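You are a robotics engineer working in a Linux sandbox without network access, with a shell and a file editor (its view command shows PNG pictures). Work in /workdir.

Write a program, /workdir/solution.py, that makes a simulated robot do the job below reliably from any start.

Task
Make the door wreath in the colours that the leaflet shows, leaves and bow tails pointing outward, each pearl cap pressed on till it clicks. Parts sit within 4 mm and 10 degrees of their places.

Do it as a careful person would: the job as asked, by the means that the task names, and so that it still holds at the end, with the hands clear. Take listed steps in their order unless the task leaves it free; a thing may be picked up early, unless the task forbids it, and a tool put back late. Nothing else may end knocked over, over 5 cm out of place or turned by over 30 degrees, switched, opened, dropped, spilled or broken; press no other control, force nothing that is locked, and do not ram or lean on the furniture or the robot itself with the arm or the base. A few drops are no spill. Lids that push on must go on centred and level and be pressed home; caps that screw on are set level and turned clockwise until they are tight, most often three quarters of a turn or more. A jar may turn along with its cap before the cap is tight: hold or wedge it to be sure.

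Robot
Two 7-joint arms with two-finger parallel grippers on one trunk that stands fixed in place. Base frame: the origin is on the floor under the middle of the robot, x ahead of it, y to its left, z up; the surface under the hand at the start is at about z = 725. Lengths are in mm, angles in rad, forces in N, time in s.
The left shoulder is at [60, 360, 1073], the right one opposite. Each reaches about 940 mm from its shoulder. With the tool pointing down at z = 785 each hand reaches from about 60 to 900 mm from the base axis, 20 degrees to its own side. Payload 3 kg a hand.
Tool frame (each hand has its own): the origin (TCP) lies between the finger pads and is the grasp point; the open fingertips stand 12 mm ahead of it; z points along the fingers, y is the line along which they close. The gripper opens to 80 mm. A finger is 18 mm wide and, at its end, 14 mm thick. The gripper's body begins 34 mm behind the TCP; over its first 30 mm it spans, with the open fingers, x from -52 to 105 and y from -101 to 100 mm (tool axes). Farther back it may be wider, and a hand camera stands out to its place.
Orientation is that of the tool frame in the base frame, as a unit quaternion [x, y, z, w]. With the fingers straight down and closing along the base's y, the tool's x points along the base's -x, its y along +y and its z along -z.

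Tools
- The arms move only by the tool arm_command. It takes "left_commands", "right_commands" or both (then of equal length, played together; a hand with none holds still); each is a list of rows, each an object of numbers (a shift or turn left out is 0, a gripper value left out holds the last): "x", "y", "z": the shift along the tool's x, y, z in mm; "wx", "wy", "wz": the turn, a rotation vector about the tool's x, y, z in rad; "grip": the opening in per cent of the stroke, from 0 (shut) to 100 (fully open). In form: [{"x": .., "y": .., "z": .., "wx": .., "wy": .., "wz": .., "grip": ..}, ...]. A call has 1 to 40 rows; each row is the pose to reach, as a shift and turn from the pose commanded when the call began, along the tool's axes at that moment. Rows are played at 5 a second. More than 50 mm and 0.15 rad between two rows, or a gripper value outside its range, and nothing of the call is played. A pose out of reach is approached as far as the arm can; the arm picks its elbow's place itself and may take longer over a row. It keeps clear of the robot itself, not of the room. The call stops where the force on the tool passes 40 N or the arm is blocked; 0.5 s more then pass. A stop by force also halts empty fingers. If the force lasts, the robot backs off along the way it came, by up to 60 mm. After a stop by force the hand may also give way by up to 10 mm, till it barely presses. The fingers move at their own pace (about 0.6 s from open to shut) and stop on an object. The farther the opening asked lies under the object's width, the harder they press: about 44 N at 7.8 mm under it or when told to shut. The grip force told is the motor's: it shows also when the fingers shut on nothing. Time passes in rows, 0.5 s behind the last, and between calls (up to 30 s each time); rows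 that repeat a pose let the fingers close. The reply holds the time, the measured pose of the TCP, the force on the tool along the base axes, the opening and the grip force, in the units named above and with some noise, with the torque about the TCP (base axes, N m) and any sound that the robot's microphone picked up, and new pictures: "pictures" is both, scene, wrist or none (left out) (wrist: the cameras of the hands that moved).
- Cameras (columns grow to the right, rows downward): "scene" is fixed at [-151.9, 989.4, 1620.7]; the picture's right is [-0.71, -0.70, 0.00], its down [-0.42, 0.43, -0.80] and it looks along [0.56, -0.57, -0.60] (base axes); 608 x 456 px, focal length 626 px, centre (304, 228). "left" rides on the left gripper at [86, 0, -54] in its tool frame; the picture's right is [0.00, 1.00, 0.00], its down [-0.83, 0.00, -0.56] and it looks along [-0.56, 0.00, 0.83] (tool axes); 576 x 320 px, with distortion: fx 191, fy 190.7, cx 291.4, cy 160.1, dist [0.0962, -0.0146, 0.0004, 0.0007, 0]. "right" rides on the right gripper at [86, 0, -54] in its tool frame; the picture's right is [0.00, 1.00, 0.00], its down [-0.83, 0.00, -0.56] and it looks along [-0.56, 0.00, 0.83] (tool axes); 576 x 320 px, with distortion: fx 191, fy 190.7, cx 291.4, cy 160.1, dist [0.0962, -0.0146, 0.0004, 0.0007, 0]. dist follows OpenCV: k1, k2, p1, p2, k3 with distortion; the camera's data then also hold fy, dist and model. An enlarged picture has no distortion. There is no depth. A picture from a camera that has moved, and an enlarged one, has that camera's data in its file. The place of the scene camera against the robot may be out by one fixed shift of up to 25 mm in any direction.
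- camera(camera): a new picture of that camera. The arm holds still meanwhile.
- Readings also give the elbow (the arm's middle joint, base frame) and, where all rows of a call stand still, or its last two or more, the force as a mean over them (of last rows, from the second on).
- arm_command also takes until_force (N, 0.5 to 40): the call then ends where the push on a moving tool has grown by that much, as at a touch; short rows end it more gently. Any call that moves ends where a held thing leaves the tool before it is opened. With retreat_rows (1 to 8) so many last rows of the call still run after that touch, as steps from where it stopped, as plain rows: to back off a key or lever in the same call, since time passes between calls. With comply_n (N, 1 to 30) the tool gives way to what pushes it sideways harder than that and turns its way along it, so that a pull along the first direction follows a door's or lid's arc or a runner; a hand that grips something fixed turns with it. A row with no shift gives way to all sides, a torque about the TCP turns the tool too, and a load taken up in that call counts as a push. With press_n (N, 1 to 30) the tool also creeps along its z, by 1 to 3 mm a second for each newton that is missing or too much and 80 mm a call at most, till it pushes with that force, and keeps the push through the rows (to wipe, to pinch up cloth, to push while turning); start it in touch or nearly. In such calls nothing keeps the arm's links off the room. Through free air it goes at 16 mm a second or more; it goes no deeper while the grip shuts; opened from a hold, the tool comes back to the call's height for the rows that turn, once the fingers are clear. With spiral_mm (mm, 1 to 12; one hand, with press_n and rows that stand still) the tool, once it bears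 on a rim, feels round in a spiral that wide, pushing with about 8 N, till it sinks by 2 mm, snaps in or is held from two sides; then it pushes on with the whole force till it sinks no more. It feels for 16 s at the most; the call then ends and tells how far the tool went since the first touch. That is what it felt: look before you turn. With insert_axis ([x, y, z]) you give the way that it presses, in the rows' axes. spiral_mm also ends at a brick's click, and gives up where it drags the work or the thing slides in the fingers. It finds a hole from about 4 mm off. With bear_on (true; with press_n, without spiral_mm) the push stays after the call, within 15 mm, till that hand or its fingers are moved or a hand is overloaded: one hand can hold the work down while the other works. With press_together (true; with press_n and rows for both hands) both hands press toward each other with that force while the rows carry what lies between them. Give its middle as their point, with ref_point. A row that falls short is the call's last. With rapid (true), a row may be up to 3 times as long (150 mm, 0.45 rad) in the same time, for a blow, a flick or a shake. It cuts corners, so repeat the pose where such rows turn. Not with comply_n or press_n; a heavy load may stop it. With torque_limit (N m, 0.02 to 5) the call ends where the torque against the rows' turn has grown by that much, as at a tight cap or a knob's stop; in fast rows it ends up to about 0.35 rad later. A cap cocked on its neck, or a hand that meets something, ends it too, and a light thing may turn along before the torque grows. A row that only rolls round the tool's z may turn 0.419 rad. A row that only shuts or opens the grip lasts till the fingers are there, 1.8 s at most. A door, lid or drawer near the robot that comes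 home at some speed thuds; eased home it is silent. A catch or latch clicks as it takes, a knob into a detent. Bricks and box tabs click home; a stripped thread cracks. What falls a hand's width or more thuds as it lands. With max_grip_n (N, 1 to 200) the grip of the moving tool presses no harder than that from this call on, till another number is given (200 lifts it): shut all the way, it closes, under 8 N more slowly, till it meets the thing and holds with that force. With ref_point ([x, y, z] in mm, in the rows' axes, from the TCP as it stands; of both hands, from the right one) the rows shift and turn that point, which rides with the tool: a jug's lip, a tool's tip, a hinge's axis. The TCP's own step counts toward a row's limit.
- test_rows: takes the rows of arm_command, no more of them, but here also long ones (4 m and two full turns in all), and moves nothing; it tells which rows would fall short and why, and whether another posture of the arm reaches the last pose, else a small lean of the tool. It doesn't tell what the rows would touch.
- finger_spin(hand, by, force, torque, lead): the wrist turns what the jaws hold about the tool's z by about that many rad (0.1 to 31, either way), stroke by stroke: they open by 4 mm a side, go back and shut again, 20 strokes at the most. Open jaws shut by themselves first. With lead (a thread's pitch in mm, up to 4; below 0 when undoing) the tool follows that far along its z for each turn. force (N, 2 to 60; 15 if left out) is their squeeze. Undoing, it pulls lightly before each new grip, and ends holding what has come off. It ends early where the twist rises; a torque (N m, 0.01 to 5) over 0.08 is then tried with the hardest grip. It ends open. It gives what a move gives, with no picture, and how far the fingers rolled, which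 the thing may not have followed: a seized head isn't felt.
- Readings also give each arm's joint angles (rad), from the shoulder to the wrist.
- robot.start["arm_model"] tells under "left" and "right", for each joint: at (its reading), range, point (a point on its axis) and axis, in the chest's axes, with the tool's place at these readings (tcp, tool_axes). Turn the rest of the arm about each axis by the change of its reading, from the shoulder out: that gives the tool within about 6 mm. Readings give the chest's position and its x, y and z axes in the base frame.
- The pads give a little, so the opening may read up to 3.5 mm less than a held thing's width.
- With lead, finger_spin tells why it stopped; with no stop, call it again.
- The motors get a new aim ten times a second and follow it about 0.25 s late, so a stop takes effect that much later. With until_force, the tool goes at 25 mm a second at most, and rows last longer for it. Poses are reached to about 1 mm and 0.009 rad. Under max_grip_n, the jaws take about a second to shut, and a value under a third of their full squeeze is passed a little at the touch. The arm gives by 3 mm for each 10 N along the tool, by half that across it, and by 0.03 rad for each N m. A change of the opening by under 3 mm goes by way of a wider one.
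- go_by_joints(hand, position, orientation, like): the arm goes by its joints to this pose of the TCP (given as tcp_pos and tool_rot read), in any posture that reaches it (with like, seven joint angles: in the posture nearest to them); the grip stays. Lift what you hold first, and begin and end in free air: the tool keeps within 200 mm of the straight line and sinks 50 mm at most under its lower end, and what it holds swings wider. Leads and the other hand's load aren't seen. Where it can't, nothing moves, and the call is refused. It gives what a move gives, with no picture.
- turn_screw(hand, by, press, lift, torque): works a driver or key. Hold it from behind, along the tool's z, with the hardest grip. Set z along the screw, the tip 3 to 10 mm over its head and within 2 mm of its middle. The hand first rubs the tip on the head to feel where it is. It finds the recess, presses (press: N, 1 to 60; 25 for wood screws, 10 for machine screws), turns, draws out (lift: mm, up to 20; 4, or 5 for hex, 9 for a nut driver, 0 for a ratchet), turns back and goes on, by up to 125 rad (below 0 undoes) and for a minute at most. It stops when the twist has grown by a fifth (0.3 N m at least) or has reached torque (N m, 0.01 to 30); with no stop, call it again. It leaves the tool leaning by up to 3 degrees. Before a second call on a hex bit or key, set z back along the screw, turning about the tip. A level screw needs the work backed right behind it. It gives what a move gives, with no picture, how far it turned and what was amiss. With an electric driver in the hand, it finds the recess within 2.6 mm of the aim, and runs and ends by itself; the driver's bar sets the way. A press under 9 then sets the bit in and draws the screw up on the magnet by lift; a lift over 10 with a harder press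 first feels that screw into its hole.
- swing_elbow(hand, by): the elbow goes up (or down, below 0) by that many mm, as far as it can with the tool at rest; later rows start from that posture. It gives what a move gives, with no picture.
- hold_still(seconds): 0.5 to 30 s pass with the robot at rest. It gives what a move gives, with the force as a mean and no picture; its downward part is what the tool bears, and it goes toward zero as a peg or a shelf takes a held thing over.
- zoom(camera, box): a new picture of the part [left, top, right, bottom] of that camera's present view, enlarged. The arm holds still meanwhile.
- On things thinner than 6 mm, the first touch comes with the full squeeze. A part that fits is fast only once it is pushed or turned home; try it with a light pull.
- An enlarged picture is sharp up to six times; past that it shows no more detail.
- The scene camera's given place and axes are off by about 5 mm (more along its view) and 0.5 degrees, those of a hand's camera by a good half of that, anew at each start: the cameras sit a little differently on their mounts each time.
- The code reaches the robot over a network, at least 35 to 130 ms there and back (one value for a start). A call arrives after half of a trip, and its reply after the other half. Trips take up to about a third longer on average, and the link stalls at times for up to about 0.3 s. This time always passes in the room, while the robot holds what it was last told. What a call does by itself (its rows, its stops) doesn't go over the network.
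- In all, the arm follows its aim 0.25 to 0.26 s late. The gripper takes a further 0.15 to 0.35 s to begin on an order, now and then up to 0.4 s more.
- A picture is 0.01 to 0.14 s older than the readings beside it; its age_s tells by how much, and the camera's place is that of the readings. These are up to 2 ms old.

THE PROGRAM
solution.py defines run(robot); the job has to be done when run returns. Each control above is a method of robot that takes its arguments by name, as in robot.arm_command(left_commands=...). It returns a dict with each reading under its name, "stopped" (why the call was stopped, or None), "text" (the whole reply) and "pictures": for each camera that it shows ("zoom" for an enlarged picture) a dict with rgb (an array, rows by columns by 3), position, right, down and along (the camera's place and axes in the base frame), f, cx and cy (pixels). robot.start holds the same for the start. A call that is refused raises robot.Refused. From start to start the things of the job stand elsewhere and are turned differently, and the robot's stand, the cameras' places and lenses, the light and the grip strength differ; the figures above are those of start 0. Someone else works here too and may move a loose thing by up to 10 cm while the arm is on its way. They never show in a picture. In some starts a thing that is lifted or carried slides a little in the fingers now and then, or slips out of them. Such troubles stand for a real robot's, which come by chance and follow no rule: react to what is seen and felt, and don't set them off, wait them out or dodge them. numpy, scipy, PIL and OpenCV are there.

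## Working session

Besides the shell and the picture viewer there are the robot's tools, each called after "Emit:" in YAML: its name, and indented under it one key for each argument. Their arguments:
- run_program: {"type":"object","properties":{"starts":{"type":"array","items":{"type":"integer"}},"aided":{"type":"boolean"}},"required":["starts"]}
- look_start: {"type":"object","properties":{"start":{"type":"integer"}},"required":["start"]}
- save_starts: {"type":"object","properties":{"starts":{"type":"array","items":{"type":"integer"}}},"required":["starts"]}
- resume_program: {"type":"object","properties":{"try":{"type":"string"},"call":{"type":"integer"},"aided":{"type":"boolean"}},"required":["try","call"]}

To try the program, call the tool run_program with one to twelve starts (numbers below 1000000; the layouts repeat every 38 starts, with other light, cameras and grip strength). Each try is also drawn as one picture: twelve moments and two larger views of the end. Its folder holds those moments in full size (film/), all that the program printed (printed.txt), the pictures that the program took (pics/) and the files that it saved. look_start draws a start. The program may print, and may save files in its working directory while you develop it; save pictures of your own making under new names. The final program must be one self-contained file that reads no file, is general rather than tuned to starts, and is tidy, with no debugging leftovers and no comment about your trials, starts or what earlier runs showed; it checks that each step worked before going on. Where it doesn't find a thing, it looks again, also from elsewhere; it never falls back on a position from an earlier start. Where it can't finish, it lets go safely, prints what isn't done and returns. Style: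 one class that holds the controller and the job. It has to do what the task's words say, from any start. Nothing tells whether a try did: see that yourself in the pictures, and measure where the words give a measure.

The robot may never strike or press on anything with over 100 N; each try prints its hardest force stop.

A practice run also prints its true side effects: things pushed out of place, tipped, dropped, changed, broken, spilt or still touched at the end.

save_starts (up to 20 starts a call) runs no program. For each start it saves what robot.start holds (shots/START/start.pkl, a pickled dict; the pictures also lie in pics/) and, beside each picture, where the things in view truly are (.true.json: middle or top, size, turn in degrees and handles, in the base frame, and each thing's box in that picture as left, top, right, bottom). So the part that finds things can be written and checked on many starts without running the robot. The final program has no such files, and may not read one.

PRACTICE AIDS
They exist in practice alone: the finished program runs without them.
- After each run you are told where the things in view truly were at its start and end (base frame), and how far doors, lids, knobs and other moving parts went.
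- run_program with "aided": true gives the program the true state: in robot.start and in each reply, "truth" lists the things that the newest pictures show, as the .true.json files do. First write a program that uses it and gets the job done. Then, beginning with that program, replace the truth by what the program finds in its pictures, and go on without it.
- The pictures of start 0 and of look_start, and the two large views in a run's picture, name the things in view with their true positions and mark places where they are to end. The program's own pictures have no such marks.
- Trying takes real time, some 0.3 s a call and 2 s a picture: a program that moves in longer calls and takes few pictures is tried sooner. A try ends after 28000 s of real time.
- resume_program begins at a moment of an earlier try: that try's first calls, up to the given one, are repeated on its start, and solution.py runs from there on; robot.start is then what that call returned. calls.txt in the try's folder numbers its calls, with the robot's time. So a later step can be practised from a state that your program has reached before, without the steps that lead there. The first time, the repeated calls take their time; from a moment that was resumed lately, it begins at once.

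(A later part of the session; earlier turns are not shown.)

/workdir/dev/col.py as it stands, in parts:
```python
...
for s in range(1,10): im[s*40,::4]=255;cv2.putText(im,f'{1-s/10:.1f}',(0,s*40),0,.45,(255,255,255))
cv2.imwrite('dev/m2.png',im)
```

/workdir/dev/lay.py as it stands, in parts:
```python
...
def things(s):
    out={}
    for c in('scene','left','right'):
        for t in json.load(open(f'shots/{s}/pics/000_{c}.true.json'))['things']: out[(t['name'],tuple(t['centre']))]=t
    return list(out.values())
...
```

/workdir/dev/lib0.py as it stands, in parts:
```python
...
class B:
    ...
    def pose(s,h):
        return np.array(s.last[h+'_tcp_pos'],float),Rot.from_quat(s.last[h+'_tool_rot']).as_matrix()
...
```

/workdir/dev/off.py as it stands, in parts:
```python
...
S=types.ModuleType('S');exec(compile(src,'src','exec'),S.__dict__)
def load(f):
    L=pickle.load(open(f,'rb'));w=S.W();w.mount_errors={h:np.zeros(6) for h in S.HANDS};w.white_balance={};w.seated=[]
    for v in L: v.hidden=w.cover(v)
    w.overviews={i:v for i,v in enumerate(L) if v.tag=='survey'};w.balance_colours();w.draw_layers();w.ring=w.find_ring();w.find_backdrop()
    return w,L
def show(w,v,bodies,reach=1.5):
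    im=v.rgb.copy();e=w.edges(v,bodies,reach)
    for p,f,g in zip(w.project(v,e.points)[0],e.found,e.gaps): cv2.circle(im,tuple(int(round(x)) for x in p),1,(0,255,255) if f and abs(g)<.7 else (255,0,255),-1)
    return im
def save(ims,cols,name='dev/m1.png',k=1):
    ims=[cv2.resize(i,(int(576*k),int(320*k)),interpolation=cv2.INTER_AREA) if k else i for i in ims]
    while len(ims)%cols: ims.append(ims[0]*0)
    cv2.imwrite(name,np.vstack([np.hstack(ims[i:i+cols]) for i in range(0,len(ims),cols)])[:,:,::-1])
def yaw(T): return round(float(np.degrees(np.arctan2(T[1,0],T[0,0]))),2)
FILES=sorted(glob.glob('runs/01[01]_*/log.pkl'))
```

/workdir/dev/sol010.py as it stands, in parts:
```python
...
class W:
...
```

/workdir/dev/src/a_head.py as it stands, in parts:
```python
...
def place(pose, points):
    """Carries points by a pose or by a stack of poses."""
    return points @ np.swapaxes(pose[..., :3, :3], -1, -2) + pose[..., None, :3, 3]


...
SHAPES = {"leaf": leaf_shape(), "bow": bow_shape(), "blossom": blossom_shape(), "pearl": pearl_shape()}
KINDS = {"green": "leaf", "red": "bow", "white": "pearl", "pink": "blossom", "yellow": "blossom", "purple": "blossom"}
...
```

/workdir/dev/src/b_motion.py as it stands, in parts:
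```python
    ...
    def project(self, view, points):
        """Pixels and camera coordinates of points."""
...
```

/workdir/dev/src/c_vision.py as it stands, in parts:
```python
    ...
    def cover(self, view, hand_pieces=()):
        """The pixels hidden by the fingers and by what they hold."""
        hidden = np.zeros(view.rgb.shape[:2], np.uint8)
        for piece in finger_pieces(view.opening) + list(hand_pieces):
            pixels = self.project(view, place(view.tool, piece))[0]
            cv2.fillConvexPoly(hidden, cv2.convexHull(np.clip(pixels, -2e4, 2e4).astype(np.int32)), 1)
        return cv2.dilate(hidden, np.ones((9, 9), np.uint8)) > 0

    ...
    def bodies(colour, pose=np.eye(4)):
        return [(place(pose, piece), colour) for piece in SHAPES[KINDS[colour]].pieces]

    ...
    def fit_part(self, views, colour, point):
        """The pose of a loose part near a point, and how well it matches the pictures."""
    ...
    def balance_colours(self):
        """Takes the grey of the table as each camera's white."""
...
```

```bash
cd /workdir; cat dev/src/c_vision.py
```

```text
    # ---- finding outlines ----

    def score(self, view, colour):
        """How much each pixel looks like a colour; the step at the outline of such a thing is about 1."""
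        if colour not in view.scores:
            rgb = cv2.GaussianBlur(view.rgb.astype(np.float32), (0, 0), 0.6) * self.white_balance[view.hand] + 3
            if colour == "white":
                view.scores[colour] = np.log(rgb.min(-1) + 10) / np.float32(0.45)
            else:
                hue, saturation, _ = cv2.split(cv2.cvtColor(rgb.astype(np.float32), cv2.COLOR_RGB2HSV))
                low, high, least = HUES[colour]
                inside = (high - low) / 2 - np.abs((hue - (low + high) / 2 + 180) % 360 - 180)
                view.scores[colour] = np.clip(0.5 + np.minimum(inside / 4, (saturation - least) / 0.16), 0, 1)
        return view.scores[colour].astype(np.float32)

    @staticmethod
    def sample(image, pixels):
        flat = np.asarray(pixels, np.float32).reshape(-1, pixels.shape[-2], 2)
        values = cv2.remap(image, flat, None, cv2.INTER_LINEAR, borderMode=cv2.BORDER_REPLICATE)
        return values.reshape(pixels.shape[:-1] + image.shape[2:])

    def cover(self, view, hand_pieces=()):
        """The pixels hidden by the fingers and by what they hold."""
        hidden = np.zeros(view.rgb.shape[:2], np.uint8)
        for piece in finger_pieces(view.opening) + list(hand_pieces):
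            pixels = self.project(view, place(view.tool, piece))[0]
            cv2.fillConvexPoly(hidden, cv2.convexHull(np.clip(pixels, -2e4, 2e4).astype(np.int32)), 1)
        return cv2.dilate(hidden, np.ones((9, 9), np.uint8)) > 0

    def outline(self, view, bodies):
        """Points on the visible outline of coloured convex pieces: place, normal in the picture and colour."""
        hulls = []
        for piece, colour in bodies:
            pixels, seen = self.project(view, piece)
            if seen[:, 2].min() > 15 and (pixels.max(0) > 0).all() and (pixels.min(0) < view.rgb.shape[1::-1]).all():
                order = cv2.convexHull(pixels.astype(np.float32), returnPoints=False)[:, 0]
                hulls.append((np.linalg.norm(seen.mean(0)), piece[order], pixels[order], list(KINDS).index(colour) + 1))
        labels = np.zeros(view.rgb.shape[:2], np.uint8)
        rows = [np.zeros((0, 8))]
        for _, corners, pixels, label in sorted(hulls, key=lambda hull: -hull[0]):
            cv2.fillConvexPoly(labels, np.rint(pixels * 8).astype(np.int32), label, shift=3)
            corners = np.c_[corners, pixels]
            sides = np.roll(corners, -1, 0) - corners
            lengths = np.linalg.norm(sides[:, 3:], axis=1) + 1e-9
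            along = np.arange(0, lengths.sum(), 4.0)
            side = np.searchsorted(np.cumsum(lengths), along)
            share = 1 - (np.cumsum(lengths)[side] - along) / lengths[side]
            normals = sides[side][:, [4, 3]] * [1, -1] / lengths[side, None]
            rows.append(np.c_[corners[side] + share[:, None] * sides[side], normals, np.full(len(side), label)])
        rows = np.concatenate(rows)
        rows = rows[((rows[:, 3:5] > 5) & (rows[:, 3:5] < np.array(labels.shape[::-1]) - 6)).all(1)]
        inner, outer = (tuple(np.rint(rows[:, 3:5] + k * rows[:, 5:7]).astype(int).T[::-1]) for k in (-1.5, 2.5))
        rows = rows[(labels[inner] == rows[:, 7]) & (labels[outer] != rows[:, 7]) & ~view.hidden[outer]]
        return rows[:, :3], rows[:, 5:7], rows[:, 7].astype(int) - 1

    def edges(self, view, bodies, reach):
        """Looks across a predicted outline for the real one: the gaps in mm, and the directions they lie in."""
        points, normals, labels = self.outline(view, bodies)
        if not len(points):
            return Record(points=points, ways=points, gaps=np.zeros(0), found=np.zeros(0, bool))
        pixels, seen = self.project(view, points)
        ways = np.c_[normals, -(normals * seen[:, :2]).sum(1) / seen[:, 2]] * view.focus[0] / seen[:, 2:]
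        scale = np.linalg.norm(ways, axis=1)
        span = int(max(3, reach * np.median(scale)))
        window = int(np.clip(0.6 * np.median(scale), 2, 5))
        probes = pixels[:, None] + np.arange(-span - window, span + window + 1)[:, None] * normals[:, None]
        profiles = np.zeros(probes.shape[:2])
        for label in set(labels):
            profiles[labels == label] = self.sample(self.score(view, list(KINDS)[label]), probes[labels == label])
        kernel = np.linspace(1, 0.4, window)
        steps = ndimage.correlate1d(profiles, np.r_[kernel[::-1], 0, -kernel] / kernel.sum())[:, window:-window]
        steps[self.sample(view.hidden.astype(np.float32), probes[:, window:-window]) > 0] = 0
        worth = np.tanh(steps) * (1 - 0.3 * np.abs(np.linspace(-1, 1, 2 * span + 1)))
        best = np.clip(worth.argmax(1), 1, 2 * span - 1)
        before, peak, after = (steps[np.arange(len(best)), best + k] for k in (-1, 0, 1))
        nudge = np.clip(0.5 * (after - before) / np.maximum(2 * peak - before - after, 1e-6), -1, 1)
        return Record(points=points, ways=ways / scale[:, None] @ self.camera_pose(view)[:3, :3].T,
                      gaps=(best - span + nudge) / scale, found=peak > 0.25)

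    @staticmethod
    def leverage(edges, pose):
        """How the gaps close per shift and turn about the axes of a pose."""
        ways = edges.ways @ pose[:3, :3]
        return np.c_[ways, np.cross(place(np.linalg.inv(pose), edges.points), ways)]

    @staticmethod
    def robust_step(rows, gaps, scale, spread, prior):
        """The step that closes most of the gaps, held to a prior step with some spread."""
        step = np.zeros(len(spread))
        for _ in range(4):
            weights = 1 / (1 + ((gaps - rows @ step) / scale) ** 2) / (3 * scale) ** 2
            step = np.linalg.solve(rows.T * weights @ rows + np.diag(spread ** -2.0),
                                   rows.T * weights @ gaps + prior / spread ** 2)
        return step

    def align(self, views, bodies, pose, spread, reach=5.0):
        """Fits the pose of coloured pieces to pictures; gives it and the share of the outline that matches."""
        start, spread = pose, np.r_[spread[:3], np.radians(spread[3:])]
        for reach in np.r_[np.geomspace(reach, 1.5, 5), 1.5, 1.5]:
            placed = [(place(pose, piece), colour) for piece, colour in bodies]
            edges = [self.edges(view, placed, reach) for view in views]
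            rows = np.concatenate([self.leverage(e, pose)[e.found] for e in edges])
            gaps = np.concatenate([e.gaps[e.found] for e in edges])
            pose = pose @ twist(self.robust_step(rows, gaps, reach / 4, spread, offset(pose, start)))
        shares = [(e.found & (np.abs(e.gaps) < 0.7)).sum() / max(len(e.gaps), 25) for e in edges]
        return pose, (min(shares) + np.mean(shares)) / 2

    @staticmethod
    def bodies(colour, pose=np.eye(4)):
        return [(place(pose, piece), colour) for piece in SHAPES[KINDS[colour]].pieces]

    def rough_poses(self, views, colour, point):
        """The few poses, out of all the ways a part can lie, in which it stays best within its colour's patches."""
        form = SHAPES[KINDS[colour]]
        corners = np.concatenate(form.pieces) - form.middle
        chosen = [0]
        for _ in range(60):
            chosen.append(np.linalg.norm(corners[:, None] - corners[chosen], axis=2).min(1).argmax())
        corners = corners[chosen]
        leans = [(0, 0), (-23, 0), (-50, 0), (25, 0), (90, 0), (-110, 0), (-165, 0), (145, 0)]
        leans += [(pitch, side * roll) for pitch, roll in ((-15, 35), (20, 60), (20, 90), (0, 135)) for side in (-1, 1)]
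        yaws = range(0, 60 if form is SHAPES["blossom"] else 360, 20)
        poses = np.array([shift(*point) @ (turn("ZXY", 3 * yaw * (lean != (0, 0)), *lean) @ turn("z", own) if len(yaws) == 3
                                           else turn("ZXY", yaw, *lean))
                          for lean in leans for yaw in (range(0, 120, 20) if len(yaws) == 3 else yaws)
                          for own in (yaws if len(yaws) == 3 else [0])])
        fields = []
        for view in views:
            patch = cv2.morphologyEx((self.score(view, colour) > 0.5).astype(np.uint8), cv2.MORPH_CLOSE, np.ones((5, 5)))
            patch = ndimage.binary_fill_holes(cv2.morphologyEx(patch, cv2.MORPH_OPEN, np.ones((3, 3)))) | view.hidden
            away = cv2.GaussianBlur(ndimage.distance_transform_edt(~patch).astype(np.float32), (0, 0), 1.5)
            fields.append(np.dstack([away, np.gradient(away, axis=1), np.gradient(away, axis=0)]))
        for iteration in range(14):
            rows, gaps = [], []
            arms = corners @ poses[:, :3, :3].transpose(0, 2, 1)
            for view, field in zip(views, fields):
                pixels, seen = self.project(view, arms + poses[:, None, :3, 3])
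                values = self.sample(field, pixels)
                ways = -values[..., 1:] @ self.camera_pose(view)[:3, :2].T
                rows.append(np.concatenate([ways, np.cross(arms, ways) / 20 * (iteration > 1)], 2))
                beyond = np.maximum(-pixels, pixels - field.shape[1::-1]).max(-1) > 0
                gaps.append(values[..., 0] * seen[..., 2] / view.focus[0] + 0.5 * beyond)
            rows, gaps = np.concatenate(rows, 1), np.concatenate(gaps, 1)
            weighted = rows.transpose(0, 2, 1) / (1 + (gaps[:, None] / 5) ** 2)
            step = np.linalg.solve(weighted @ rows + np.eye(6), weighted @ gaps[..., None])[..., 0]
            poses[:, :3, :3] = Rotation.from_rotvec(step[:, 3:] / 20).as_matrix() @ poses[:, :3, :3]
            poses[:, :3, 3] += step[:, :3]
        misfit = np.log1p(gaps).mean(1) + 0.02 * np.maximum(np.linalg.norm(poses[:, :3, 3] - point, axis=1) - 18, 0)
        best = []
        for pose in poses[np.argsort(misfit)[:60]]:
            cloud = place(pose, corners)
            if all(np.linalg.norm(cloud[:, None] - place(other, corners), axis=2).min(1).mean() > 3.2 for other in best):
                best.append(pose)
        return [pose @ shift(*-form.middle) for pose in best[:4]]

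    def fit_part(self, views, colour, point):
        """The pose of a loose part near a point, and how well it matches the pictures."""
        free = np.array([20, 20, 20, 30, 30, 30.0])
        if colour != "white":
            fits = [self.align(views, self.bodies(colour), pose, free) for pose in self.rough_poses(views, colour, point)]
            return max(fits, key=lambda fit: fit[1])
        centred = shift(*-SHAPES["pearl"].middle)
        pose = shift(*point)
        for reach in (9, 4):
            pose, share = self.align(views, self.bodies(colour, centred), pose, [20, 20, 20, 0.01, 0.01, 0.01], reach)
        leaning = [self.align(views, self.bodies(colour, centred), pose @ turn("ZX", yaw, lean), [5, 5, 5, 20, 20, 0.01], 2)
                   for lean, yaws in ((25, range(0, 360, 120)), (85, range(0, 360, 45))) for yaw in yaws]
        other, other_share = max(leaning, key=lambda fit: fit[1])
        return (other @ centred, other_share) if other_share > share + 0.06 else (pose @ centred, share)

    def calibrate(self, views):
        """Fits the ring's pose and both cameras' places on their hands to pictures of the bare ring."""
        spread = np.r_[20, 20, 3, 1e-4, 1e-4, 0.1, np.tile([3, 3, 3, 0.01, 0.01, 0.01], 2)]
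        start = self.ring
        for reach in (9, 7, 5, 4, 3, 2, 1.5, 1.5, 1.5):
            bodies = [(place(self.ring, piece), colour) for piece, colour in ring_bodies()]
            rows, gaps, shares = [], [], []
            for view in views:
                edges = self.edges(view, bodies, reach)
                camera = -self.leverage(edges, self.camera_pose(view))
                rows.append(np.hstack([self.leverage(edges, self.ring)]
                                      + [camera * (hand == view.hand) for hand in HANDS])[edges.found])
                gaps.append(edges.gaps[edges.found])
                shares.append((np.abs(gaps[-1]) < 0.7).sum() / max(len(edges.gaps), 25))
            prior = np.r_[offset(self.ring, start), -np.concatenate([self.mount_errors[hand] for hand in HANDS])]
            step = self.robust_step(np.concatenate(rows), np.concatenate(gaps), reach / 4, spread, prior)
            self.ring = self.ring @ twist(step[:6])
            for hand, change in zip(HANDS, step[6:].reshape(2, 6)):
                self.mount_errors[hand] = self.mount_errors[hand] + change
        return float(np.median(shares))

    # ---- the map of the table ----

    def balance_colours(self):
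        """Takes the grey of the table as each camera's white."""
        for hand in HANDS:
            pixels = [view.rgb[:200, 100:-100].reshape(-1, 3) for view in self.overviews.values() if view.hand == hand]
            pixels = np.concatenate(pixels).astype(float)
            grey = np.median(pixels[np.ptp(pixels, axis=1) < 0.25 * pixels.max(1)], 0)
            self.white_balance[hand] = (grey.mean() / grey).astype(np.float32)
        for view in self.overviews.values():
            view.scores.clear()

    def draw_layers(self):
        """Maps of the table from above, each cell from the nearest picture: colours, spots and brightness slopes."""
        ground = np.stack(np.meshgrid(MAP_X, MAP_Y, [TABLE + BOARD], indexing="ij"), -1)[:, :, 0]
        nearest = np.full(ground.shape[:2], np.inf)
        self.layers = {}
        for view in self.overviews.values():
            pixels, seen = self.project(view, ground)
            layers = {colour: self.sample(self.score(view, colour), pixels) for colour in HUES}
            light = self.sample(self.score(view, "white"), pixels)
            coloured = np.max([layers[colour] for colour in HUES], 0)
            disc = cv2.getStructuringElement(cv2.MORPH_ELLIPSE, (19, 19))
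            layers["white"] = cv2.morphologyEx(light, cv2.MORPH_TOPHAT, disc) * (1 - coloured)
            layers["dark"] = cv2.morphologyEx(light, cv2.MORPH_BLACKHAT, disc[::2, ::2]) * layers["wood"]
            layers["rise_x"], layers["rise_y"] = np.gradient(cv2.GaussianBlur(light, (0, 0), 1.0))
            shown = (seen[..., 2] > 0) & (np.abs(pixels[..., 0] - 288) < 280) & (np.abs(pixels[..., 1] - 105) < 100)
            shown &= self.sample(view.hidden.astype(np.float32), pixels) == 0
            distance = np.where(shown, np.linalg.norm(seen, axis=-1), np.inf)
            better = distance < nearest
            nearest[better] = distance[better]
            for name, layer in layers.items():
                self.layers.setdefault(name, np.zeros_like(layer))[better] = layer[better]
        self.seen = np.isfinite(nearest)

    def find_ring(self):
        """The ring's pose from the map: a wooden band round a hole, turned so that the sockets' colours match."""
        radius = np.hypot(*np.mgrid[-62:63, -62:63]) * CELL
        band, hole = (radius > 82) & (radius < 118), radius < 74
        wood = np.max([self.layers[colour] for colour in HUES], 0)
        match = cv2.filter2D(wood, -1, (band / band.sum() - hole / hole.sum()).astype(np.float32))
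        row, column = np.unravel_index(match.argmax(), match.shape)
        if match.max() < 0.5:
            return None
        poses = np.array([shift(MAP_X[row], MAP_Y[column], TABLE) @ turn("z", yaw) for yaw in range(360)])
        spots = self.cells(place(poses, np.array([fitting(step)[:3, 3] for step in (0,) + SOCKETS])))
        red, green = (cv2.GaussianBlur(self.layers[colour], (0, 0), 3)[spots] for colour in ("red", "green"))
        return poses[(3 * red[:, 0] + green[:, 1:].sum(1)).argmax()]

    def find_line(self, rise, length, centres, yaws):
        """The pose (x across, y along) of the straight line on which the brightness rises most."""
        rise = cv2.GaussianBlur(np.clip(rise, -0.25, 0.25), (0, 0), 1.0)
        line = grid([0], np.linspace(-length / 2, length / 2, 60), [0])
        fits = []
        for yaw in yaws:
            strength = rise[self.cells(centres[:, None] + place(turn("z", yaw), line))].mean(1)
            fits.append((strength.max(), shift(*centres[strength.argmax()]) @ turn("z", yaw)))
        strength, pose = max(fits, key=lambda fit: fit[0])
        return pose if strength > 0.06 else None

    def find_backdrop(self):
        """Finds the foot of the leaflet and the wall at the table's right end."""
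        self.leaflet = self.find_line(self.layers["rise_x"], LEAFLET.width,
                                      grid(np.arange(700, 1020, 2), np.arange(-150, 300, 6), [TABLE]), range(-16, 17))
        self.wall = self.find_line(-self.layers["rise_y"], 400, grid([500], np.arange(-740, -420, 2), [TABLE]),
                                   range(-105, -74))

    def loose_patches(self, colour):
        """Where things of a colour lie on the map, away from the wreath and the leaflet: (middle, mask) pairs."""
        if colour == "white":
            mask, least, most = self.layers[colour] > 0.8, 130, 750
        else:
            mask, least, most = cv2.morphologyEx(self.layers[colour], cv2.MORPH_CLOSE, np.ones((3, 3))) > 0.5, 260, 9000
        labels, _ = ndimage.label(mask & self.open_ground(colour))
        patches = []
        for index, box in enumerate(ndimage.find_objects(labels), 1):
            if least <= (labels[box] == index).sum() * CELL ** 2 <= most:
                rows, columns = np.nonzero(labels == index)
                if max(np.ptp(rows), np.ptp(columns)) * CELL < (50 if colour == "white" else 160):
                    middle = np.array([MAP_X[rows].mean(), MAP_Y[columns].mean(), TABLE + 12])
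                    patches.append(Record(colour=colour, point=middle, cells=(rows, columns), pose=None))
        return patches

    def open_ground(self, colour):
        """The cells in which a patch of this colour is neither part of the wreath nor a picture on the leaflet."""
        own = np.zeros(self.seen.shape, np.uint8)
        hanger = (place(turn("z", 180) @ shift(0, 132, 0), block(34, 30, 0, 1)), "red")
        for piece, piece_colour in self.wreath_bodies() + [hanger]:
            if piece_colour == colour:
                corners = np.transpose(self.cells(place(self.ring, piece))[::-1]).astype(np.int32)
                cv2.fillConvexPoly(own, cv2.convexHull(corners), 1)
        own = ndimage.binary_dilation(own, iterations=6)
        return ~own & (self.backdrop_heights(0) < TABLE + 1)

    def wreath_bodies(self):
        """The fittings and the parts on them, in the ring's frame."""
        return ring_bodies() + [body for part in self.seated for body in self.bodies(part.colour, part.seat)]

    def backdrop_heights(self, margin):
        """The height map of the leaflet and the walls; where they haven't been found, of where they could be."""
        ground = np.stack(np.meshgrid(MAP_X, MAP_Y, [TABLE], indexing="ij"), -1)[:, :, 0]
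        heights = np.full(ground.shape[:2], TABLE)
        if self.leaflet is None:
            heights[ground[..., 0] > 800] = 2000
        else:
            behind, aside, _ = place(np.linalg.inv(self.leaflet), ground).transpose(2, 0, 1)
            slope = np.clip((behind + margin) / np.tan(np.radians(LEAFLET.lean)), 0, LEAFLET.length)
            heights += slope * (np.abs(aside) < LEAFLET.width / 2 + 10 + 2 * margin)
            heights[behind > 170] = 2000
        wall = shift(0, -480) @ turn("z", -90) if self.wall is None else self.wall
        heights[place(np.linalg.inv(wall), ground)[..., 0] > -margin] = 2000
        return heights

    def board_heights(self):
        """The height map of the wooden boards and the sockets on them."""
        ground = np.stack(np.meshgrid(MAP_X, MAP_Y, indexing="ij"), -1)
        wood = (self.layers["wood"] > 0.5) & (self.layers["yellow"] < 0.3)
        wood &= np.linalg.norm(ground - self.ring[:2, 3], axis=-1) > 126
        wood = cv2.morphologyEx(wood.astype(np.uint8), cv2.MORPH_OPEN, np.ones((7, 7)))
        boards = np.zeros(wood.shape, np.uint8)
        for contour in cv2.findContours(wood, cv2.RETR_EXTERNAL, cv2.CHAIN_APPROX_SIMPLE)[0]:
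            if cv2.contourArea(contour) * CELL ** 2 > 15000:
                cv2.fillConvexPoly(boards, np.rint(cv2.boxPoints(cv2.minAreaRect(contour))).astype(np.int32), 1)
        parts = np.max([self.layers[colour] for colour in KINDS if colour != "white"], 0)
        holes = (cv2.blur(self.layers["dark"], (3, 3)) > 0.8) & (cv2.blur(parts, (7, 7)) < 0.15)
        holes &= ndimage.binary_erosion(boards, iterations=8)
        return TABLE + BOARD * boards + 10.0 * ndimage.binary_dilation(holes, np.ones((3, 3)), iterations=3)
```

```bash
cd /workdir; cat dev/off.py dev/t_map.py dev/collect.py dev/lay.py dev/mont.py; ls dev/*.sh 2>/dev/null && cat dev/*.sh
```

```text
import sys,pickle,glob,time,types
import numpy as np,cv2
np.set_printoptions(suppress=True,precision=2,linewidth=200)
src=open('dev/src/a_head.py').read()+'\nclass W:\n'+open('dev/src/b_motion.py').read()+'\n'+open('dev/src/c_vision.py').read()
S=types.ModuleType('S');exec(compile(src,'src','exec'),S.__dict__)
def load(f):
    L=pickle.load(open(f,'rb'));w=S.W();w.mount_errors={h:np.zeros(6) for h in S.HANDS};w.white_balance={};w.seated=[]
    for v in L: v.hidden=w.cover(v)
    w.overviews={i:v for i,v in enumerate(L) if v.tag=='survey'};w.balance_colours();w.draw_layers();w.ring=w.find_ring();w.find_backdrop()
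    return w,L
def show(w,v,bodies,reach=1.5):
    im=v.rgb.copy();e=w.edges(v,bodies,reach)
    for p,f,g in zip(w.project(v,e.points)[0],e.found,e.gaps): cv2.circle(im,tuple(int(round(x)) for x in p),1,(0,255,255) if f and abs(g)<.7 else (255,0,255),-1)
    return im
def save(ims,cols,name='dev/m1.png',k=1):
    ims=[cv2.resize(i,(int(576*k),int(320*k)),interpolation=cv2.INTER_AREA) if k else i for i in ims]
    while len(ims)%cols: ims.append(ims[0]*0)
    cv2.imwrite(name,np.vstack([np.hstack(ims[i:i+cols]) for i in range(0,len(ims),cols)])[:,:,::-1])
def yaw(T): return round(float(np.degrees(np.arctan2(T[1,0],T[0,0]))),2)
FILES=sorted(glob.glob('runs/01[01]_*/log.pkl'))
import sys;sys.path.insert(0,'dev')
from off import *
ims=[]
for f in FILES:
    t=time.time();w,L=load(f);r0=w.ring;t1=time.time();q=w.calibrate([v for v in L if v.tag=='ring']);t2=time.time();w.draw_layers();w.find_backdrop()
    P={c:w.loose_patches(c) for c in S.KINDS}
    print(f[5:-8],r0[:2,3],yaw(r0),w.ring[:3,3],yaw(w.ring),round(q,2),*[(w.mount_errors[h]*[1,1,1,57,57,57]).round(1) for h in S.HANDS],'|',w.leaflet[:2,3],yaw(w.leaflet),w.wall[1,3],yaw(w.wall),[len(p) for p in P.values()],round(t1-t,1),round(t2-t1,1))
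    im=np.zeros(w.seen.shape+(3,),np.uint8);B=w.board_heights();im[B>726]=(90,70,40);im[B>734]=(200,160,90);im[w.backdrop_heights(0)>726]=(70,70,70);im[w.layers['white']>.8]=(0,120,255)
    for c,col in zip(S.KINDS,[(0,200,0),(255,0,0),(255,255,255),(255,120,180),(255,220,0),(160,80,255)]):
        for p in P[c]: im[p.cells]=col
    ims.append(im[::-1,::-1][90:-30,60:-40]);pickle.dump((w.ring,w.mount_errors),open(f[:-7]+'cal.pkl','wb'))
save([cv2.resize(i,None,fx=.75,fy=.75,interpolation=cv2.INTER_AREA) for i in ims],3,k=0)
class W:
    def __init__(self, robot):
        self.robot=robot;self.readings=dict(robot.start);self.sounds=[]
        self.aims={h:self.tool(h) for h in HANDS};self.loads=dict.fromkeys(HANDS);self.parked=dict.fromkeys(HANDS,False)
        self.mount_errors={h:np.zeros(6) for h in HANDS}
        self.heights=np.full((len(MAP_X),len(MAP_Y)),770.)
#BODY
import pickle
def run(robot):
    w=W(robot);log=[];np.set_printoptions(suppress=True,precision=2,linewidth=200)
    T={(t['name'],tuple(t['centre'])):t for t in robot.start['truth']}.values()
    r=[t for t in T if t['name']=='wreath ring'][0];a=np.radians(r['yaw']-90)
    c=np.r_[np.array(r['centre'][:2])+13.5*np.array([np.cos(a),np.sin(a)]),745]
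    def snap(tag,v): v.tag=tag;log.append(v)
    for h,ys in(('left',(560,330,100)),('right',(-120,-340))):
        w.heights[:]=770
        for y in ys:
            for x in(380,570):
                w.travel(h,shift(x,y,950)@DOWN);w.settle();snap('survey',w.wide_view(h))
            if abs(y)>250: w.travel(h,shift(740,y,950)@DOWN);w.settle();snap('survey',w.wide_view(h))
        w.travel(h,shift(520,60 if h=='left' else -60,930)@turn('y',-40)@DOWN);w.settle();snap('leaflet',w.wide_view(h));snap('leafletz',w.close_view(h,np.array([900,70,790.]),130))
        w.heights[MAP_X>c[0]+150]=1100;w.heights[:,MAP_Y<-480]=1500
        V=w.viewpoints(h,c,(200,300));used=[]
        for i in range(5):
            F=np.c_[V.rays*1.5,V.poses[:,:3,0]*.5,V.poses[:,2,3]/250]
            k=np.argmax(np.min([np.linalg.norm(F-F[j],axis=1) for j in used],0)-V.strain) if used else np.argmin(V.rays[:,2]+V.strain)
            used.append(k)
            try: w.travel(h,V.poses[k],V.joints[k])
            except RuntimeError as e: print(e);continue
            w.settle();snap('ring',w.close_view(h,c,115))
        w.heights[:]=770;w.heights[:,MAP_Y<-480]=1500;w.heights[np.ix_(MAP_X>830,abs(MAP_Y-80)<330)]=1000
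        P=[t for t in T if t is not r and (t['centre'][1]>0)==(h=='left') and (abs(t['centre'][1])>280 or t['centre'][0]<700)]
        P.sort(key=lambda t:-(t['tilt'] not in(0,23))*t['tilt']-50*(t['name'][:3] in('rib','pea')))
        for t in P[:4]:
            p=np.array(t['centre']);V=w.viewpoints(h,p,(160,220))
            if not len(V.poses): print('no view',t);continue
            k=np.argmin(V.rays[:,2]*2+V.strain+np.abs(V.joints-w.joints(h)).max(1)*.1+V.poses[:,2,3]/500)
            k2=np.argmin(np.abs(V.rays@V.rays[k]-.65)*3+V.rays[:,2]+V.strain+np.abs(V.joints-V.joints[k]).max(1)*.1+V.poses[:,2,3]/500)
            for j in(k,k2):
                try: w.travel(h,V.poses[j],V.joints[j])
                except RuntimeError as e: print(e);continue
                w.settle();snap('part',w.close_view(h,p,42));log[-1].truth=t
                e=offset(V.poses[j],w.tool(h))
                if np.linalg.norm(e[:3])>1.5: print(e)
        w.park(h)
    pickle.dump(log,open('log.pkl','wb'))
import json,numpy as np,glob
def things(s):
    out={}
    for c in('scene','left','right'):
        for t in json.load(open(f'shots/{s}/pics/000_{c}.true.json'))['things']: out[(t['name'],tuple(t['centre']))]=t
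    return list(out.values())
if __name__=='__main__':
  for s in range(38):
    T=things(s);r=[t for t in T if t['name']=='wreath ring'][0];a=np.radians(r['yaw']-90)
    c=np.array(r['centre'][:2])+13.5*np.array([np.cos(a),np.sin(a)])
    F=np.array([c+100*np.array([np.cos(a+k*2*np.pi/14),np.sin(a+k*2*np.pi/14)]) for k in range(-6,7)])
    dl=np.hypot(*(F-[60,360]).T);dr=np.hypot(*(F-[60,-360]).T)
    far=[f"{t['name'][:3]}{min(np.hypot(t['centre'][0]-60,abs(t['centre'][1])-360),999):.0f}" for t in T if t is not r and np.hypot(t['centre'][0]-60,abs(t['centre'][1])-360)>790]
    odd=[f"{t['name'][:3]}/{t['tilt']}" for t in T if not(t['tilt']==0 or t['name'][0]=='l' and 20<t['tilt']<26)]
    print(s,len(T),c.round(),r['yaw'],'pegL',dl[::2].max().round(),'sockR',np.sort(dr[1::2])[-3:].round(),'bowR',dr[6].round(),'sockL',dl[1::2].max().round(),' '.join(far),'|',' '.join(odd))
import sys
from PIL import Image
def mont(files,out,cols,scale=1):
    ims=[Image.open(f).convert('RGB') for f in files]
    ims=[i.resize((int(i.width*scale),int(i.height*scale)),Image.LANCZOS) for i in ims]
    w=max(i.width for i in ims);h=max(i.height for i in ims)
    rows=(len(ims)+cols-1)//cols
    M=Image.new('RGB',(w*cols,h*rows))
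    for k,i in enumerate(ims): M.paste(i,((k%cols)*w,(k//cols)*h))
    M.save(out)
if __name__=='__main__':
    mont(sys.argv[4:],sys.argv[1],int(sys.argv[2]),float(sys.argv[3]))
```

View /workdir/start0/pics/000_scene.png

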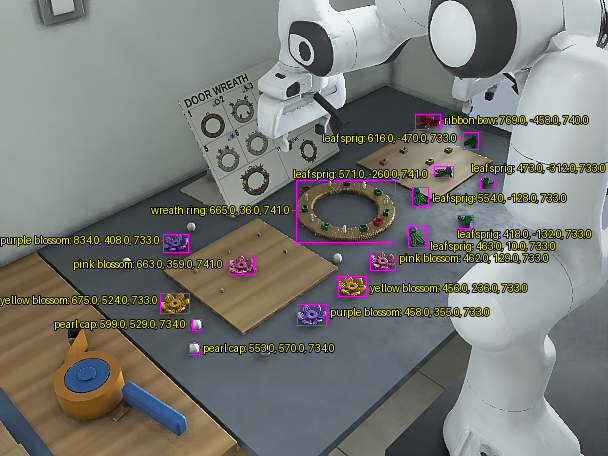

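```bash
cd /workdir; python dev/lay.py; python -c "
import sys;sys.path.insert(0,'dev')
from lay import *
for t in things(23): print(t)
"; ls shots | head -50 | tr '\n' ' '
```

```text
0 16 [652.  36.] -89.0 pegL 774.0 sockR [729. 752. 807.] bowR 630.0 sockL 768.0  | 
1 16 [630. 135.] -90.0 pegL 712.0 sockR [757. 807. 853.] bowR 682.0 sockL 701.0 lea825 | lea/35 lea/11 pin/12 lea/6
2 16 [653. 139.] -177.0 pegL 731.0 sockR [806. 866. 868.] bowR 840.0 sockL 730.0 lea842 pea813 | lea/34 pur/2
3 16 [683.  97.] 179.0 pegL 775.0 sockR [803. 863. 865.] bowR 837.0 sockL 773.0 lea813 lea798 | yel/31 lea/90
4 16 [651.  25.] -94.0 pegL 779.0 sockR [715. 752. 802.] bowR 628.0 sockL 770.0  | pin/2 lea/90 lea/18 lea/35
5 16 [650.  33.] -89.0 pegL 774.0 sockR [725. 748. 804.] bowR 627.0 sockL 768.0  | pin/26 lea/11
6 16 [502.  86.] 73.0 pegL 617.0 sockR [674. 711. 725.] bowR 680.0 sockL 618.0 pin795 lea803 | pin/23 lea/26 lea/34
7 16 [635. 136.] -92.0 pegL 716.0 sockR [758. 814. 858.] bowR 689.0 sockL 703.0 lea822 | 
8 16 [629.  96.] -88.0 pegL 727.0 sockR [739. 774. 826.] bowR 651.0 sockL 719.0 lea817 lea795 lea865 yel795 pea795 | 
9 16 [644. 131.] -90.0 pegL 727.0 sockR [767. 813. 861.] bowR 689.0 sockL 715.0 pin853 | lea/34 yel/2 lea/34 lea/90 lea/11
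10 16 [506. 141.] 103.0 pegL 595.0 sockR [725. 748. 770.] bowR 755.0 sockL 595.0 rib865 | lea/27
11 16 [665.  77.] -98.0 pegL 767.0 sockR [743. 802. 845.] bowR 677.0 sockL 752.0 pur826 | pur/11 lea/11
12 16 [658.  79.] -91.0 pegL 760.0 sockR [750. 788. 839.] bowR 665.0 sockL 750.0 pea816 | yel/29 lea/11 pur/24
13 16 [644.  31.] -90.0 pegL 771.0 sockR [719. 745. 799.] bowR 623.0 sockL 764.0  | lea/90 lea/90 lea/90 lea/28
14 16 [550. 133.] 92.0 pegL 633.0 sockR [738. 781. 792.] bowR 772.0 sockL 640.0 lea814 | lea/90 pur/23 lea/35
15 16 [603.  -3.] -1.0 pegL 753.0 sockR [642. 721. 749.] bowR 599.0 sockL 748.0 pur791 lea809 | pin/19 lea/13 lea/6
16 16 [652.  68.] -91.0 pegL 760.0 sockR [740. 776. 827.] bowR 653.0 sockL 751.0 pur799 | lea/11 lea/34
17 16 [614. 136.] -92.0 pegL 697.0 sockR [741. 800. 843.] bowR 675.0 sockL 684.0 pur805 lea835 | lea/7 pur/2 yel/25
18 16 [590. 144.] -83.0 pegL 672.0 sockR [742. 777. 828.] bowR 654.0 sockL 665.0 lea806 pin859 | lea/6 lea/90
19 16 [702.  86.] -91.0 pegL 797.0 sockR [793. 826. 878.] bowR 703.0 sockL 786.0 pin792 yel856 | pin/10 lea/28 lea/34 pur/31 pea/84
20 16 [644.  31.] -90.0 pegL 771.0 sockR [719. 745. 799.] bowR 623.0 sockL 764.0 pur835 lea823 pea804 | yel/22 lea/75 lea/90 lea/12
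21 16 [553. 136.] -80.0 pegL 640.0 sockR [712. 743. 795.] bowR 620.0 sockL 638.0 pin873 lea810 lea870 lea801 | lea/6
22 16 [656.  66.] 89.0 pegL 757.0 sockR [784. 811. 831.] bowR 815.0 sockL 765.0  | lea/6 pin/24
23 16 [530.  31.] -77.0 pegL 667.0 sockR [639. 643. 703.] bowR 524.0 sockL 673.0 pin824 lea807 pin863 | lea/165 yel/18 rib/17
24 16 [644.  31.] -90.0 pegL 771.0 sockR [719. 745. 799.] bowR 623.0 sockL 764.0 lea805 pin796 | lea/35 yel/26
25 16 [675.  50.] 98.0 pegL 785.0 sockR [805. 806. 839.] bowR 831.0 sockL 788.0 pur803 | lea/35 lea/34 lea/35
26 16 [585.  16.] -12.0 pegL 724.0 sockR [647. 701. 745.] bowR 576.0 sockL 727.0 pin825 | lea/26 yel/17
27 16 [692. 109.] 6.0 pegL 779.0 sockR [785. 862. 886.] bowR 741.0 sockL 778.0 yel799 pin793 rib815 | pur/1 pur/3
28 16 [638. 145.] -81.0 pegL 716.0 sockR [785. 806. 862.] bowR 685.0 sockL 710.0 lea867 lea858 | lea/90 yel/18 lea/34
29 16 [528.  23.] -92.0 pegL 675.0 sockR [608. 658. 703.] bowR 534.0 sockL 672.0 pin800 lea851 pur793 | yel/23 lea/31
30 16 [452.  98.] -84.0 pegL 569.0 sockR [602. 659. 701.] bowR 534.0 sockL 570.0 lea863 yel799 | lea/27 lea/35
31 16 [678.  48.] -180.0 pegL 790.0 sockR [777. 828. 835.] bowR 800.0 sockL 791.0 lea868 | lea/35
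32 16 [680.  98.] 0.0 pegL 770.0 sockR [758. 839. 870.] bowR 716.0 sockL 772.0 lea869 lea849 pea834 | pur/14
33 16 [644.  80.] -90.0 pegL 748.0 sockR [741. 778. 829.] bowR 654.0 sockL 739.0 pin875 lea798 | lea/90 pur/19 lea/35
34 16 [624. 132.] -86.0 pegL 708.0 sockR [757. 794. 845.] bowR 671.0 sockL 700.0 lea807 yel819 | lea/11 lea/98 lea/11
35 16 [715. 111.] -89.0 pegL 800.0 sockR [819. 849. 902.] bowR 726.0 sockL 789.0 lea842 rib813 pea825 | lea/90 lea/11
36 16 [647. 130.] -92.0 pegL 729.0 sockR [765. 818. 863.] bowR 693.0 sockL 717.0 pin830 lea802 rib795 | pin/9 pur/21 lea/90
37 16 [480. 139.] 90.0 pegL 568.0 sockR [684. 743. 745.] bowR 721.0 sockL 575.0 lea800 yel797 rib790 | lea/11
{'name': 'wreath ring', 'centre': [543.0, 34.0, 741.0], 'size': [241.0, 268.0, 32.0], 'yaw': -77.0, 'tilt': 0, 'foot_top_z': [725.0, 756.0], 'box': [466, -15, 609, 131]}
{'name': 'pink blossom', 'centre': [882.0, 297.0, 733.0], 'size': [58.0, 53.0, 16.0], 'yaw': -133.0, 'tilt': 0, 'foot_top_z': [725.0, 741.0], 'box': [573, 213, 605, 234]}
{'name': 'leaf sprig', 'centre': [571.0, -446.0, 733.0], 'size': [37.0, 49.0, 30.0], 'yaw': 87.0, 'tilt': 23, 'foot_top_z': [709.0, 756.0], 'box': [178, 42, 208, 84]}
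{'name': 'yellow blossom', 'centre': [818.0, 475.0, 741.0], 'size': [58.0, 53.0, 16.0], 'yaw': 100.0, 'tilt': 0, 'foot_top_z': [733.0, 749.0]}
{'name': 'leaf sprig', 'centre': [661.0, -343.0, 741.0], 'size': [37.0, 49.0, 30.0], 'yaw': 135.0, 'tilt': 23, 'foot_top_z': [717.0, 764.0], 'box': [258, 112, 288, 144]}
{'name': 'purple blossom', 'centre': [704.0, 280.0, 741.0], 'size': [58.0, 53.0, 16.0], 'yaw': -8.0, 'tilt': 0, 'foot_top_z': [733.0, 749.0]}
{'name': 'leaf sprig', 'centre': [862.0, -273.0, 737.0], 'size': [37.0, 49.0, 30.0], 'yaw': 176.0, 'tilt': 165, 'foot_top_z': [716.0, 758.0], 'box': [298, 202, 321, 219]}
{'name': 'purple blossom', 'centre': [706.0, 579.0, 733.0], 'size': [58.0, 53.0, 16.0], 'yaw': -70.0, 'tilt': 0, 'foot_top_z': [725.0, 741.0]}
{'name': 'leaf sprig', 'centre': [584.0, -197.0, 740.0], 'size': [37.0, 49.0, 30.0], 'yaw': 110.0, 'tilt': 25, 'foot_top_z': [715.0, 765.0], 'box': [362, 52, 394, 96]}
{'name': 'yellow blossom', 'centre': [553.0, 358.0, 737.0], 'size': [58.0, 53.0, 16.0], 'yaw': 50.0, 'tilt': 18, 'foot_top_z': [718.0, 756.0]}
{'name': 'leaf sprig', 'centre': [764.0, 17.0, 733.0], 'size': [37.0, 49.0, 30.0], 'yaw': 162.0, 'tilt': 23, 'foot_top_z': [709.0, 756.0], 'box': [452, 164, 493, 189]}
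{'name': 'pink blossom', 'centre': [848.0, 7.0, 733.0], 'size': [58.0, 53.0, 16.0], 'yaw': -89.0, 'tilt': 0, 'foot_top_z': [725.0, 741.0], 'box': [430, 198, 462, 218]}
{'name': 'leaf sprig', 'centre': [727.0, -521.0, 733.0], 'size': [37.0, 49.0, 30.0], 'yaw': 117.0, 'tilt': 23, 'foot_top_z': [709.0, 756.0], 'box': [163, 145, 192, 174]}
{'name': 'ribbon bow', 'centre': [542.0, -282.0, 735.0], 'size': [62.0, 59.0, 30.0], 'yaw': -104.0, 'tilt': 17, 'foot_top_z': [713.0, 758.0], 'box': [291, 8, 343, 72]}
{'name': 'pearl cap', 'centre': [536.0, 530.0, 734.0], 'size': [19.0, 19.0, 18.0], 'yaw': -20.0, 'tilt': 0, 'foot_top_z': [725.0, 743.0]}
{'name': 'pearl cap', 'centre': [707.0, 422.0, 742.0], 'size': [19.0, 19.0, 18.0], 'yaw': 55.0, 'tilt': 0, 'foot_top_z': [733.0, 751.0]}
0 1 10 11 12 13 14 15 16 17 18 19 2 20 21 22 23 24 25 26 27 28 29 3 30 31 32 33 34 35 36 37 38 39 4 5 6 7 8 9 
```

```bash
cd /workdir; cat > dev/t_part.py <<'E'
import sys;sys.path.insert(0,'dev')
from off import *
COL={'leaf':'green','ribb':'red','pear':'white','pink':'pink','yell':'yellow','purp':'purple'}
ims=[];rng=np.random.default_rng(0)
sel=sys.argv[1] if len(sys.argv)>1 else ''
for f in FILES:
    L=pickle.load(open(f,'rb'));w=S.W();w.white_balance={};w.seated=[];w.ring,w.mount_errors=pickle.load(open(f[:-7]+'cal.pkl','rb'))
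    for v in L: v.hidden=w.cover(v)
    w.overviews={i:v for i,v in enumerate(L) if v.tag=='survey'};w.balance_colours()
    G={}
    for v in L:
        if v.tag=='part': G.setdefault(str(v.truth),[]).append(v)
    for vs in G.values():
        t=vs[0].truth;c=COL[t['name'][:4]]
        if sel and c not in sel: continue
        p=np.array(t['centre'])+rng.normal(0,4,3)*(.5 if c=='white' else 1);t0=time.time();pose,q=w.fit_part(vs,c,p);dt=time.time()-t0
        pts=np.concatenate(S.SHAPES[S.KINDS[c]].pieces);mid=S.place(pose,((pts.min(0)+pts.max(0))/2)[None])[0]
        print(len(ims)//2,f[5:-8],c,len(vs),'q %.2f'%q,'d',(mid-t['centre']).round(1),'tilt %.0f/%d'%(np.degrees(np.arccos(pose[2,2])),t['tilt']),'yaw %.0f'%((yaw(pose)-t['yaw']+180)%360-180),'low %.1f'%S.place(pose,pts)[:,2].min(),'%.1fs'%dt)
        for v in (vs*2)[:2]:
            im=show(w,v,w.bodies(c,pose));u=int(np.clip(w.project(v,mid[None])[0][0,0],160,416));im=im[:,u-160:u+160].copy();cv2.putText(im,str(len(ims)//2),(5,25),0,.9,(255,255,0),2);ims.append(cv2.resize(im,(192,192),interpolation=cv2.INTER_AREA))
save(ims[:60],10,k=0);
if len(ims)>60: save(ims[60:120],10,'dev/m2.png',k=0)
E
python dev/t_part.py green,red
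```

```text
0 010_start20 green 2 q 0.98 d [ 0.2 -1.  -0.7] tilt 75/75 yaw -1 low 732.3 0.4s
1 010_start20 red 2 q 0.14 d [ 10.8   8.9 -24. ] tilt 54/0 yaw -115 low 695.8 0.5s
2 010_start20 green 2 q 0.96 d [-0.6 -0.5 -0.8] tilt 10/12 yaw 0 low 724.0 0.4s
3 010_start20 green 2 q 0.90 d [-0.7  0.2  0.1] tilt 23/23 yaw -0 low 724.8 0.4s
4 010_start23 red 2 q 0.19 d [  1.5   6.7 -12.1] tilt 70/17 yaw 114 low 694.3 0.6s
5 010_start23 green 2 q 0.97 d [ 0.1 -0.1  1.1] tilt 25/25 yaw 0 low 731.5 0.4s
6 010_start23 green 2 q 1.00 d [ 0.8 -0.3  0.4] tilt 23/23 yaw -0 low 725.2 0.4s
7 010_start23 green 2 q 0.38 d [  0.9  -4.2 -11.4] tilt 42/23 yaw 5 low 707.2 0.4s
8 010_start5 red 2 q 0.88 d [-0.2 -0.6  0.1] tilt 1/0 yaw 180 low 725.1 0.6s
9 010_start5 green 2 q 1.00 d [-0.2 -0.1  0. ] tilt 11/11 yaw 0 low 725.0 0.4s
10 010_start5 green 2 q 0.44 d [-4.6 -4.1  6.5] tilt 114/23 yaw -160 low 720.9 0.4s
11 010_start5 green 2 q 1.00 d [-0.5 -0.8  0. ] tilt 23/23 yaw 0 low 732.8 0.4s
12 011_start1 green 2 q 0.96 d [-0.4 -0.5  0.1] tilt 22/23 yaw 1 low 724.8 0.4s
13 011_start1 green 2 q 1.00 d [-0.1  0.3 -0.2] tilt 22/23 yaw -0 low 732.6 0.4s
14 011_start11 red 2 q 0.14 d [ 11.3 -14.5 -10.9] tilt 114/0 yaw -115 low 703.3 0.5s
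15 011_start11 green 2 q 1.00 d [-0.2 -0.6 -0.1] tilt 11/11 yaw 0 low 724.8 0.4s
16 011_start11 green 2 q 0.92 d [0.1 0.4 0.1] tilt 23/23 yaw -0 low 724.9 0.4s
17 011_start11 green 2 q 0.99 d [-0.6  0.  -0. ] tilt 23/23 yaw -1 low 732.8 0.4s
18 011_start19 red 2 q 0.21 d [-12.1   0.4 -19.5] tilt 85/0 yaw -62 low 694.7 0.5s
19 011_start19 green 2 q 0.94 d [-0.1  0.7 -0.3] tilt 33/34 yaw -1 low 724.7 0.4s
20 011_start19 green 2 q 0.96 d [-0.8  0.6  0.7] tilt 28/28 yaw 0 low 729.3 0.4s
21 011_start19 green 2 q 0.92 d [ 0.7 -0.1 -0.5] tilt 22/23 yaw -1 low 724.3 0.4s
22 011_start27 green 2 q 0.97 d [-0.2 -0.4 -0.6] tilt 24/24 yaw -0 low 731.7 0.4s
23 011_start27 green 2 q 0.49 d [ 0.5 -0.6  1. ] tilt 35/23 yaw 0 low 721.4 0.4s
24 011_start27 green 2 q 0.96 d [-0.9 -0.9 -0.3] tilt 22/23 yaw 0 low 724.3 0.4s
25 011_start27 green 1 q 1.00 d [-0.1 -0.3  1.8] tilt 23/23 yaw -0 low 726.5 0.3s
26 011_start30 red 2 q 0.18 d [10.6  3.  14.4] tilt 96/0 yaw 134 low 722.0 0.5s
27 011_start30 green 2 q 0.99 d [-0.  -0.7  2.6] tilt 34/35 yaw 0 low 726.4 0.4s
28 011_start30 green 1 q 1.00 d [-0.5  0.2  3.7] tilt 25/23 yaw -0 low 727.8 0.3s
29 011_start30 green 2 q 0.99 d [-0.1  0.5  1.2] tilt 23/23 yaw -0 low 734.0 0.4s
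30 011_start34 green 2 q 0.97 d [-0.1 -0.7 -1.5] tilt 98/98 yaw 1 low 726.0 0.4s
31 011_start34 red 2 q 0.15 d [ -4.9   1.8 -17.9] tilt 98/0 yaw 63 low 697.4 0.6s
32 011_start34 green 2 q 0.95 d [ 0.4  0.  -0.5] tilt 11/11 yaw 0 low 724.5 0.4s
33 011_start34 green 2 q 0.98 d [-0.5 -0.8 -0.9] tilt 11/11 yaw 0 low 724.0 0.4s
34 011_start35 green 2 q 0.95 d [-1.3 -0.  -0.5] tilt 90/90 yaw -0 low 725.2 0.4s
35 011_start35 green 2 q 0.98 d [-0.  -0.3  0.2] tilt 24/23 yaw -1 low 724.3 0.4s
36 011_start35 green 2 q 1.00 d [ 0.3  0.1 -0.1] tilt 22/23 yaw -0 low 724.6 0.4s
37 011_start35 green 2 q 0.97 d [-0.3  0.1 -0.5] tilt 23/23 yaw 0 low 732.4 0.3s
38 011_start9 green 2 q 0.97 d [-0.7  0.  -0.4] tilt 90/90 yaw -0 low 725.1 0.3s
39 011_start9 green 2 q 0.99 d [ 0.7 -0.1  0.2] tilt 33/34 yaw -0 low 727.7 0.4s
40 011_start9 green 2 q 0.99 d [0.  0.7 0.4] tilt 22/23 yaw 0 low 725.1 0.4s
```

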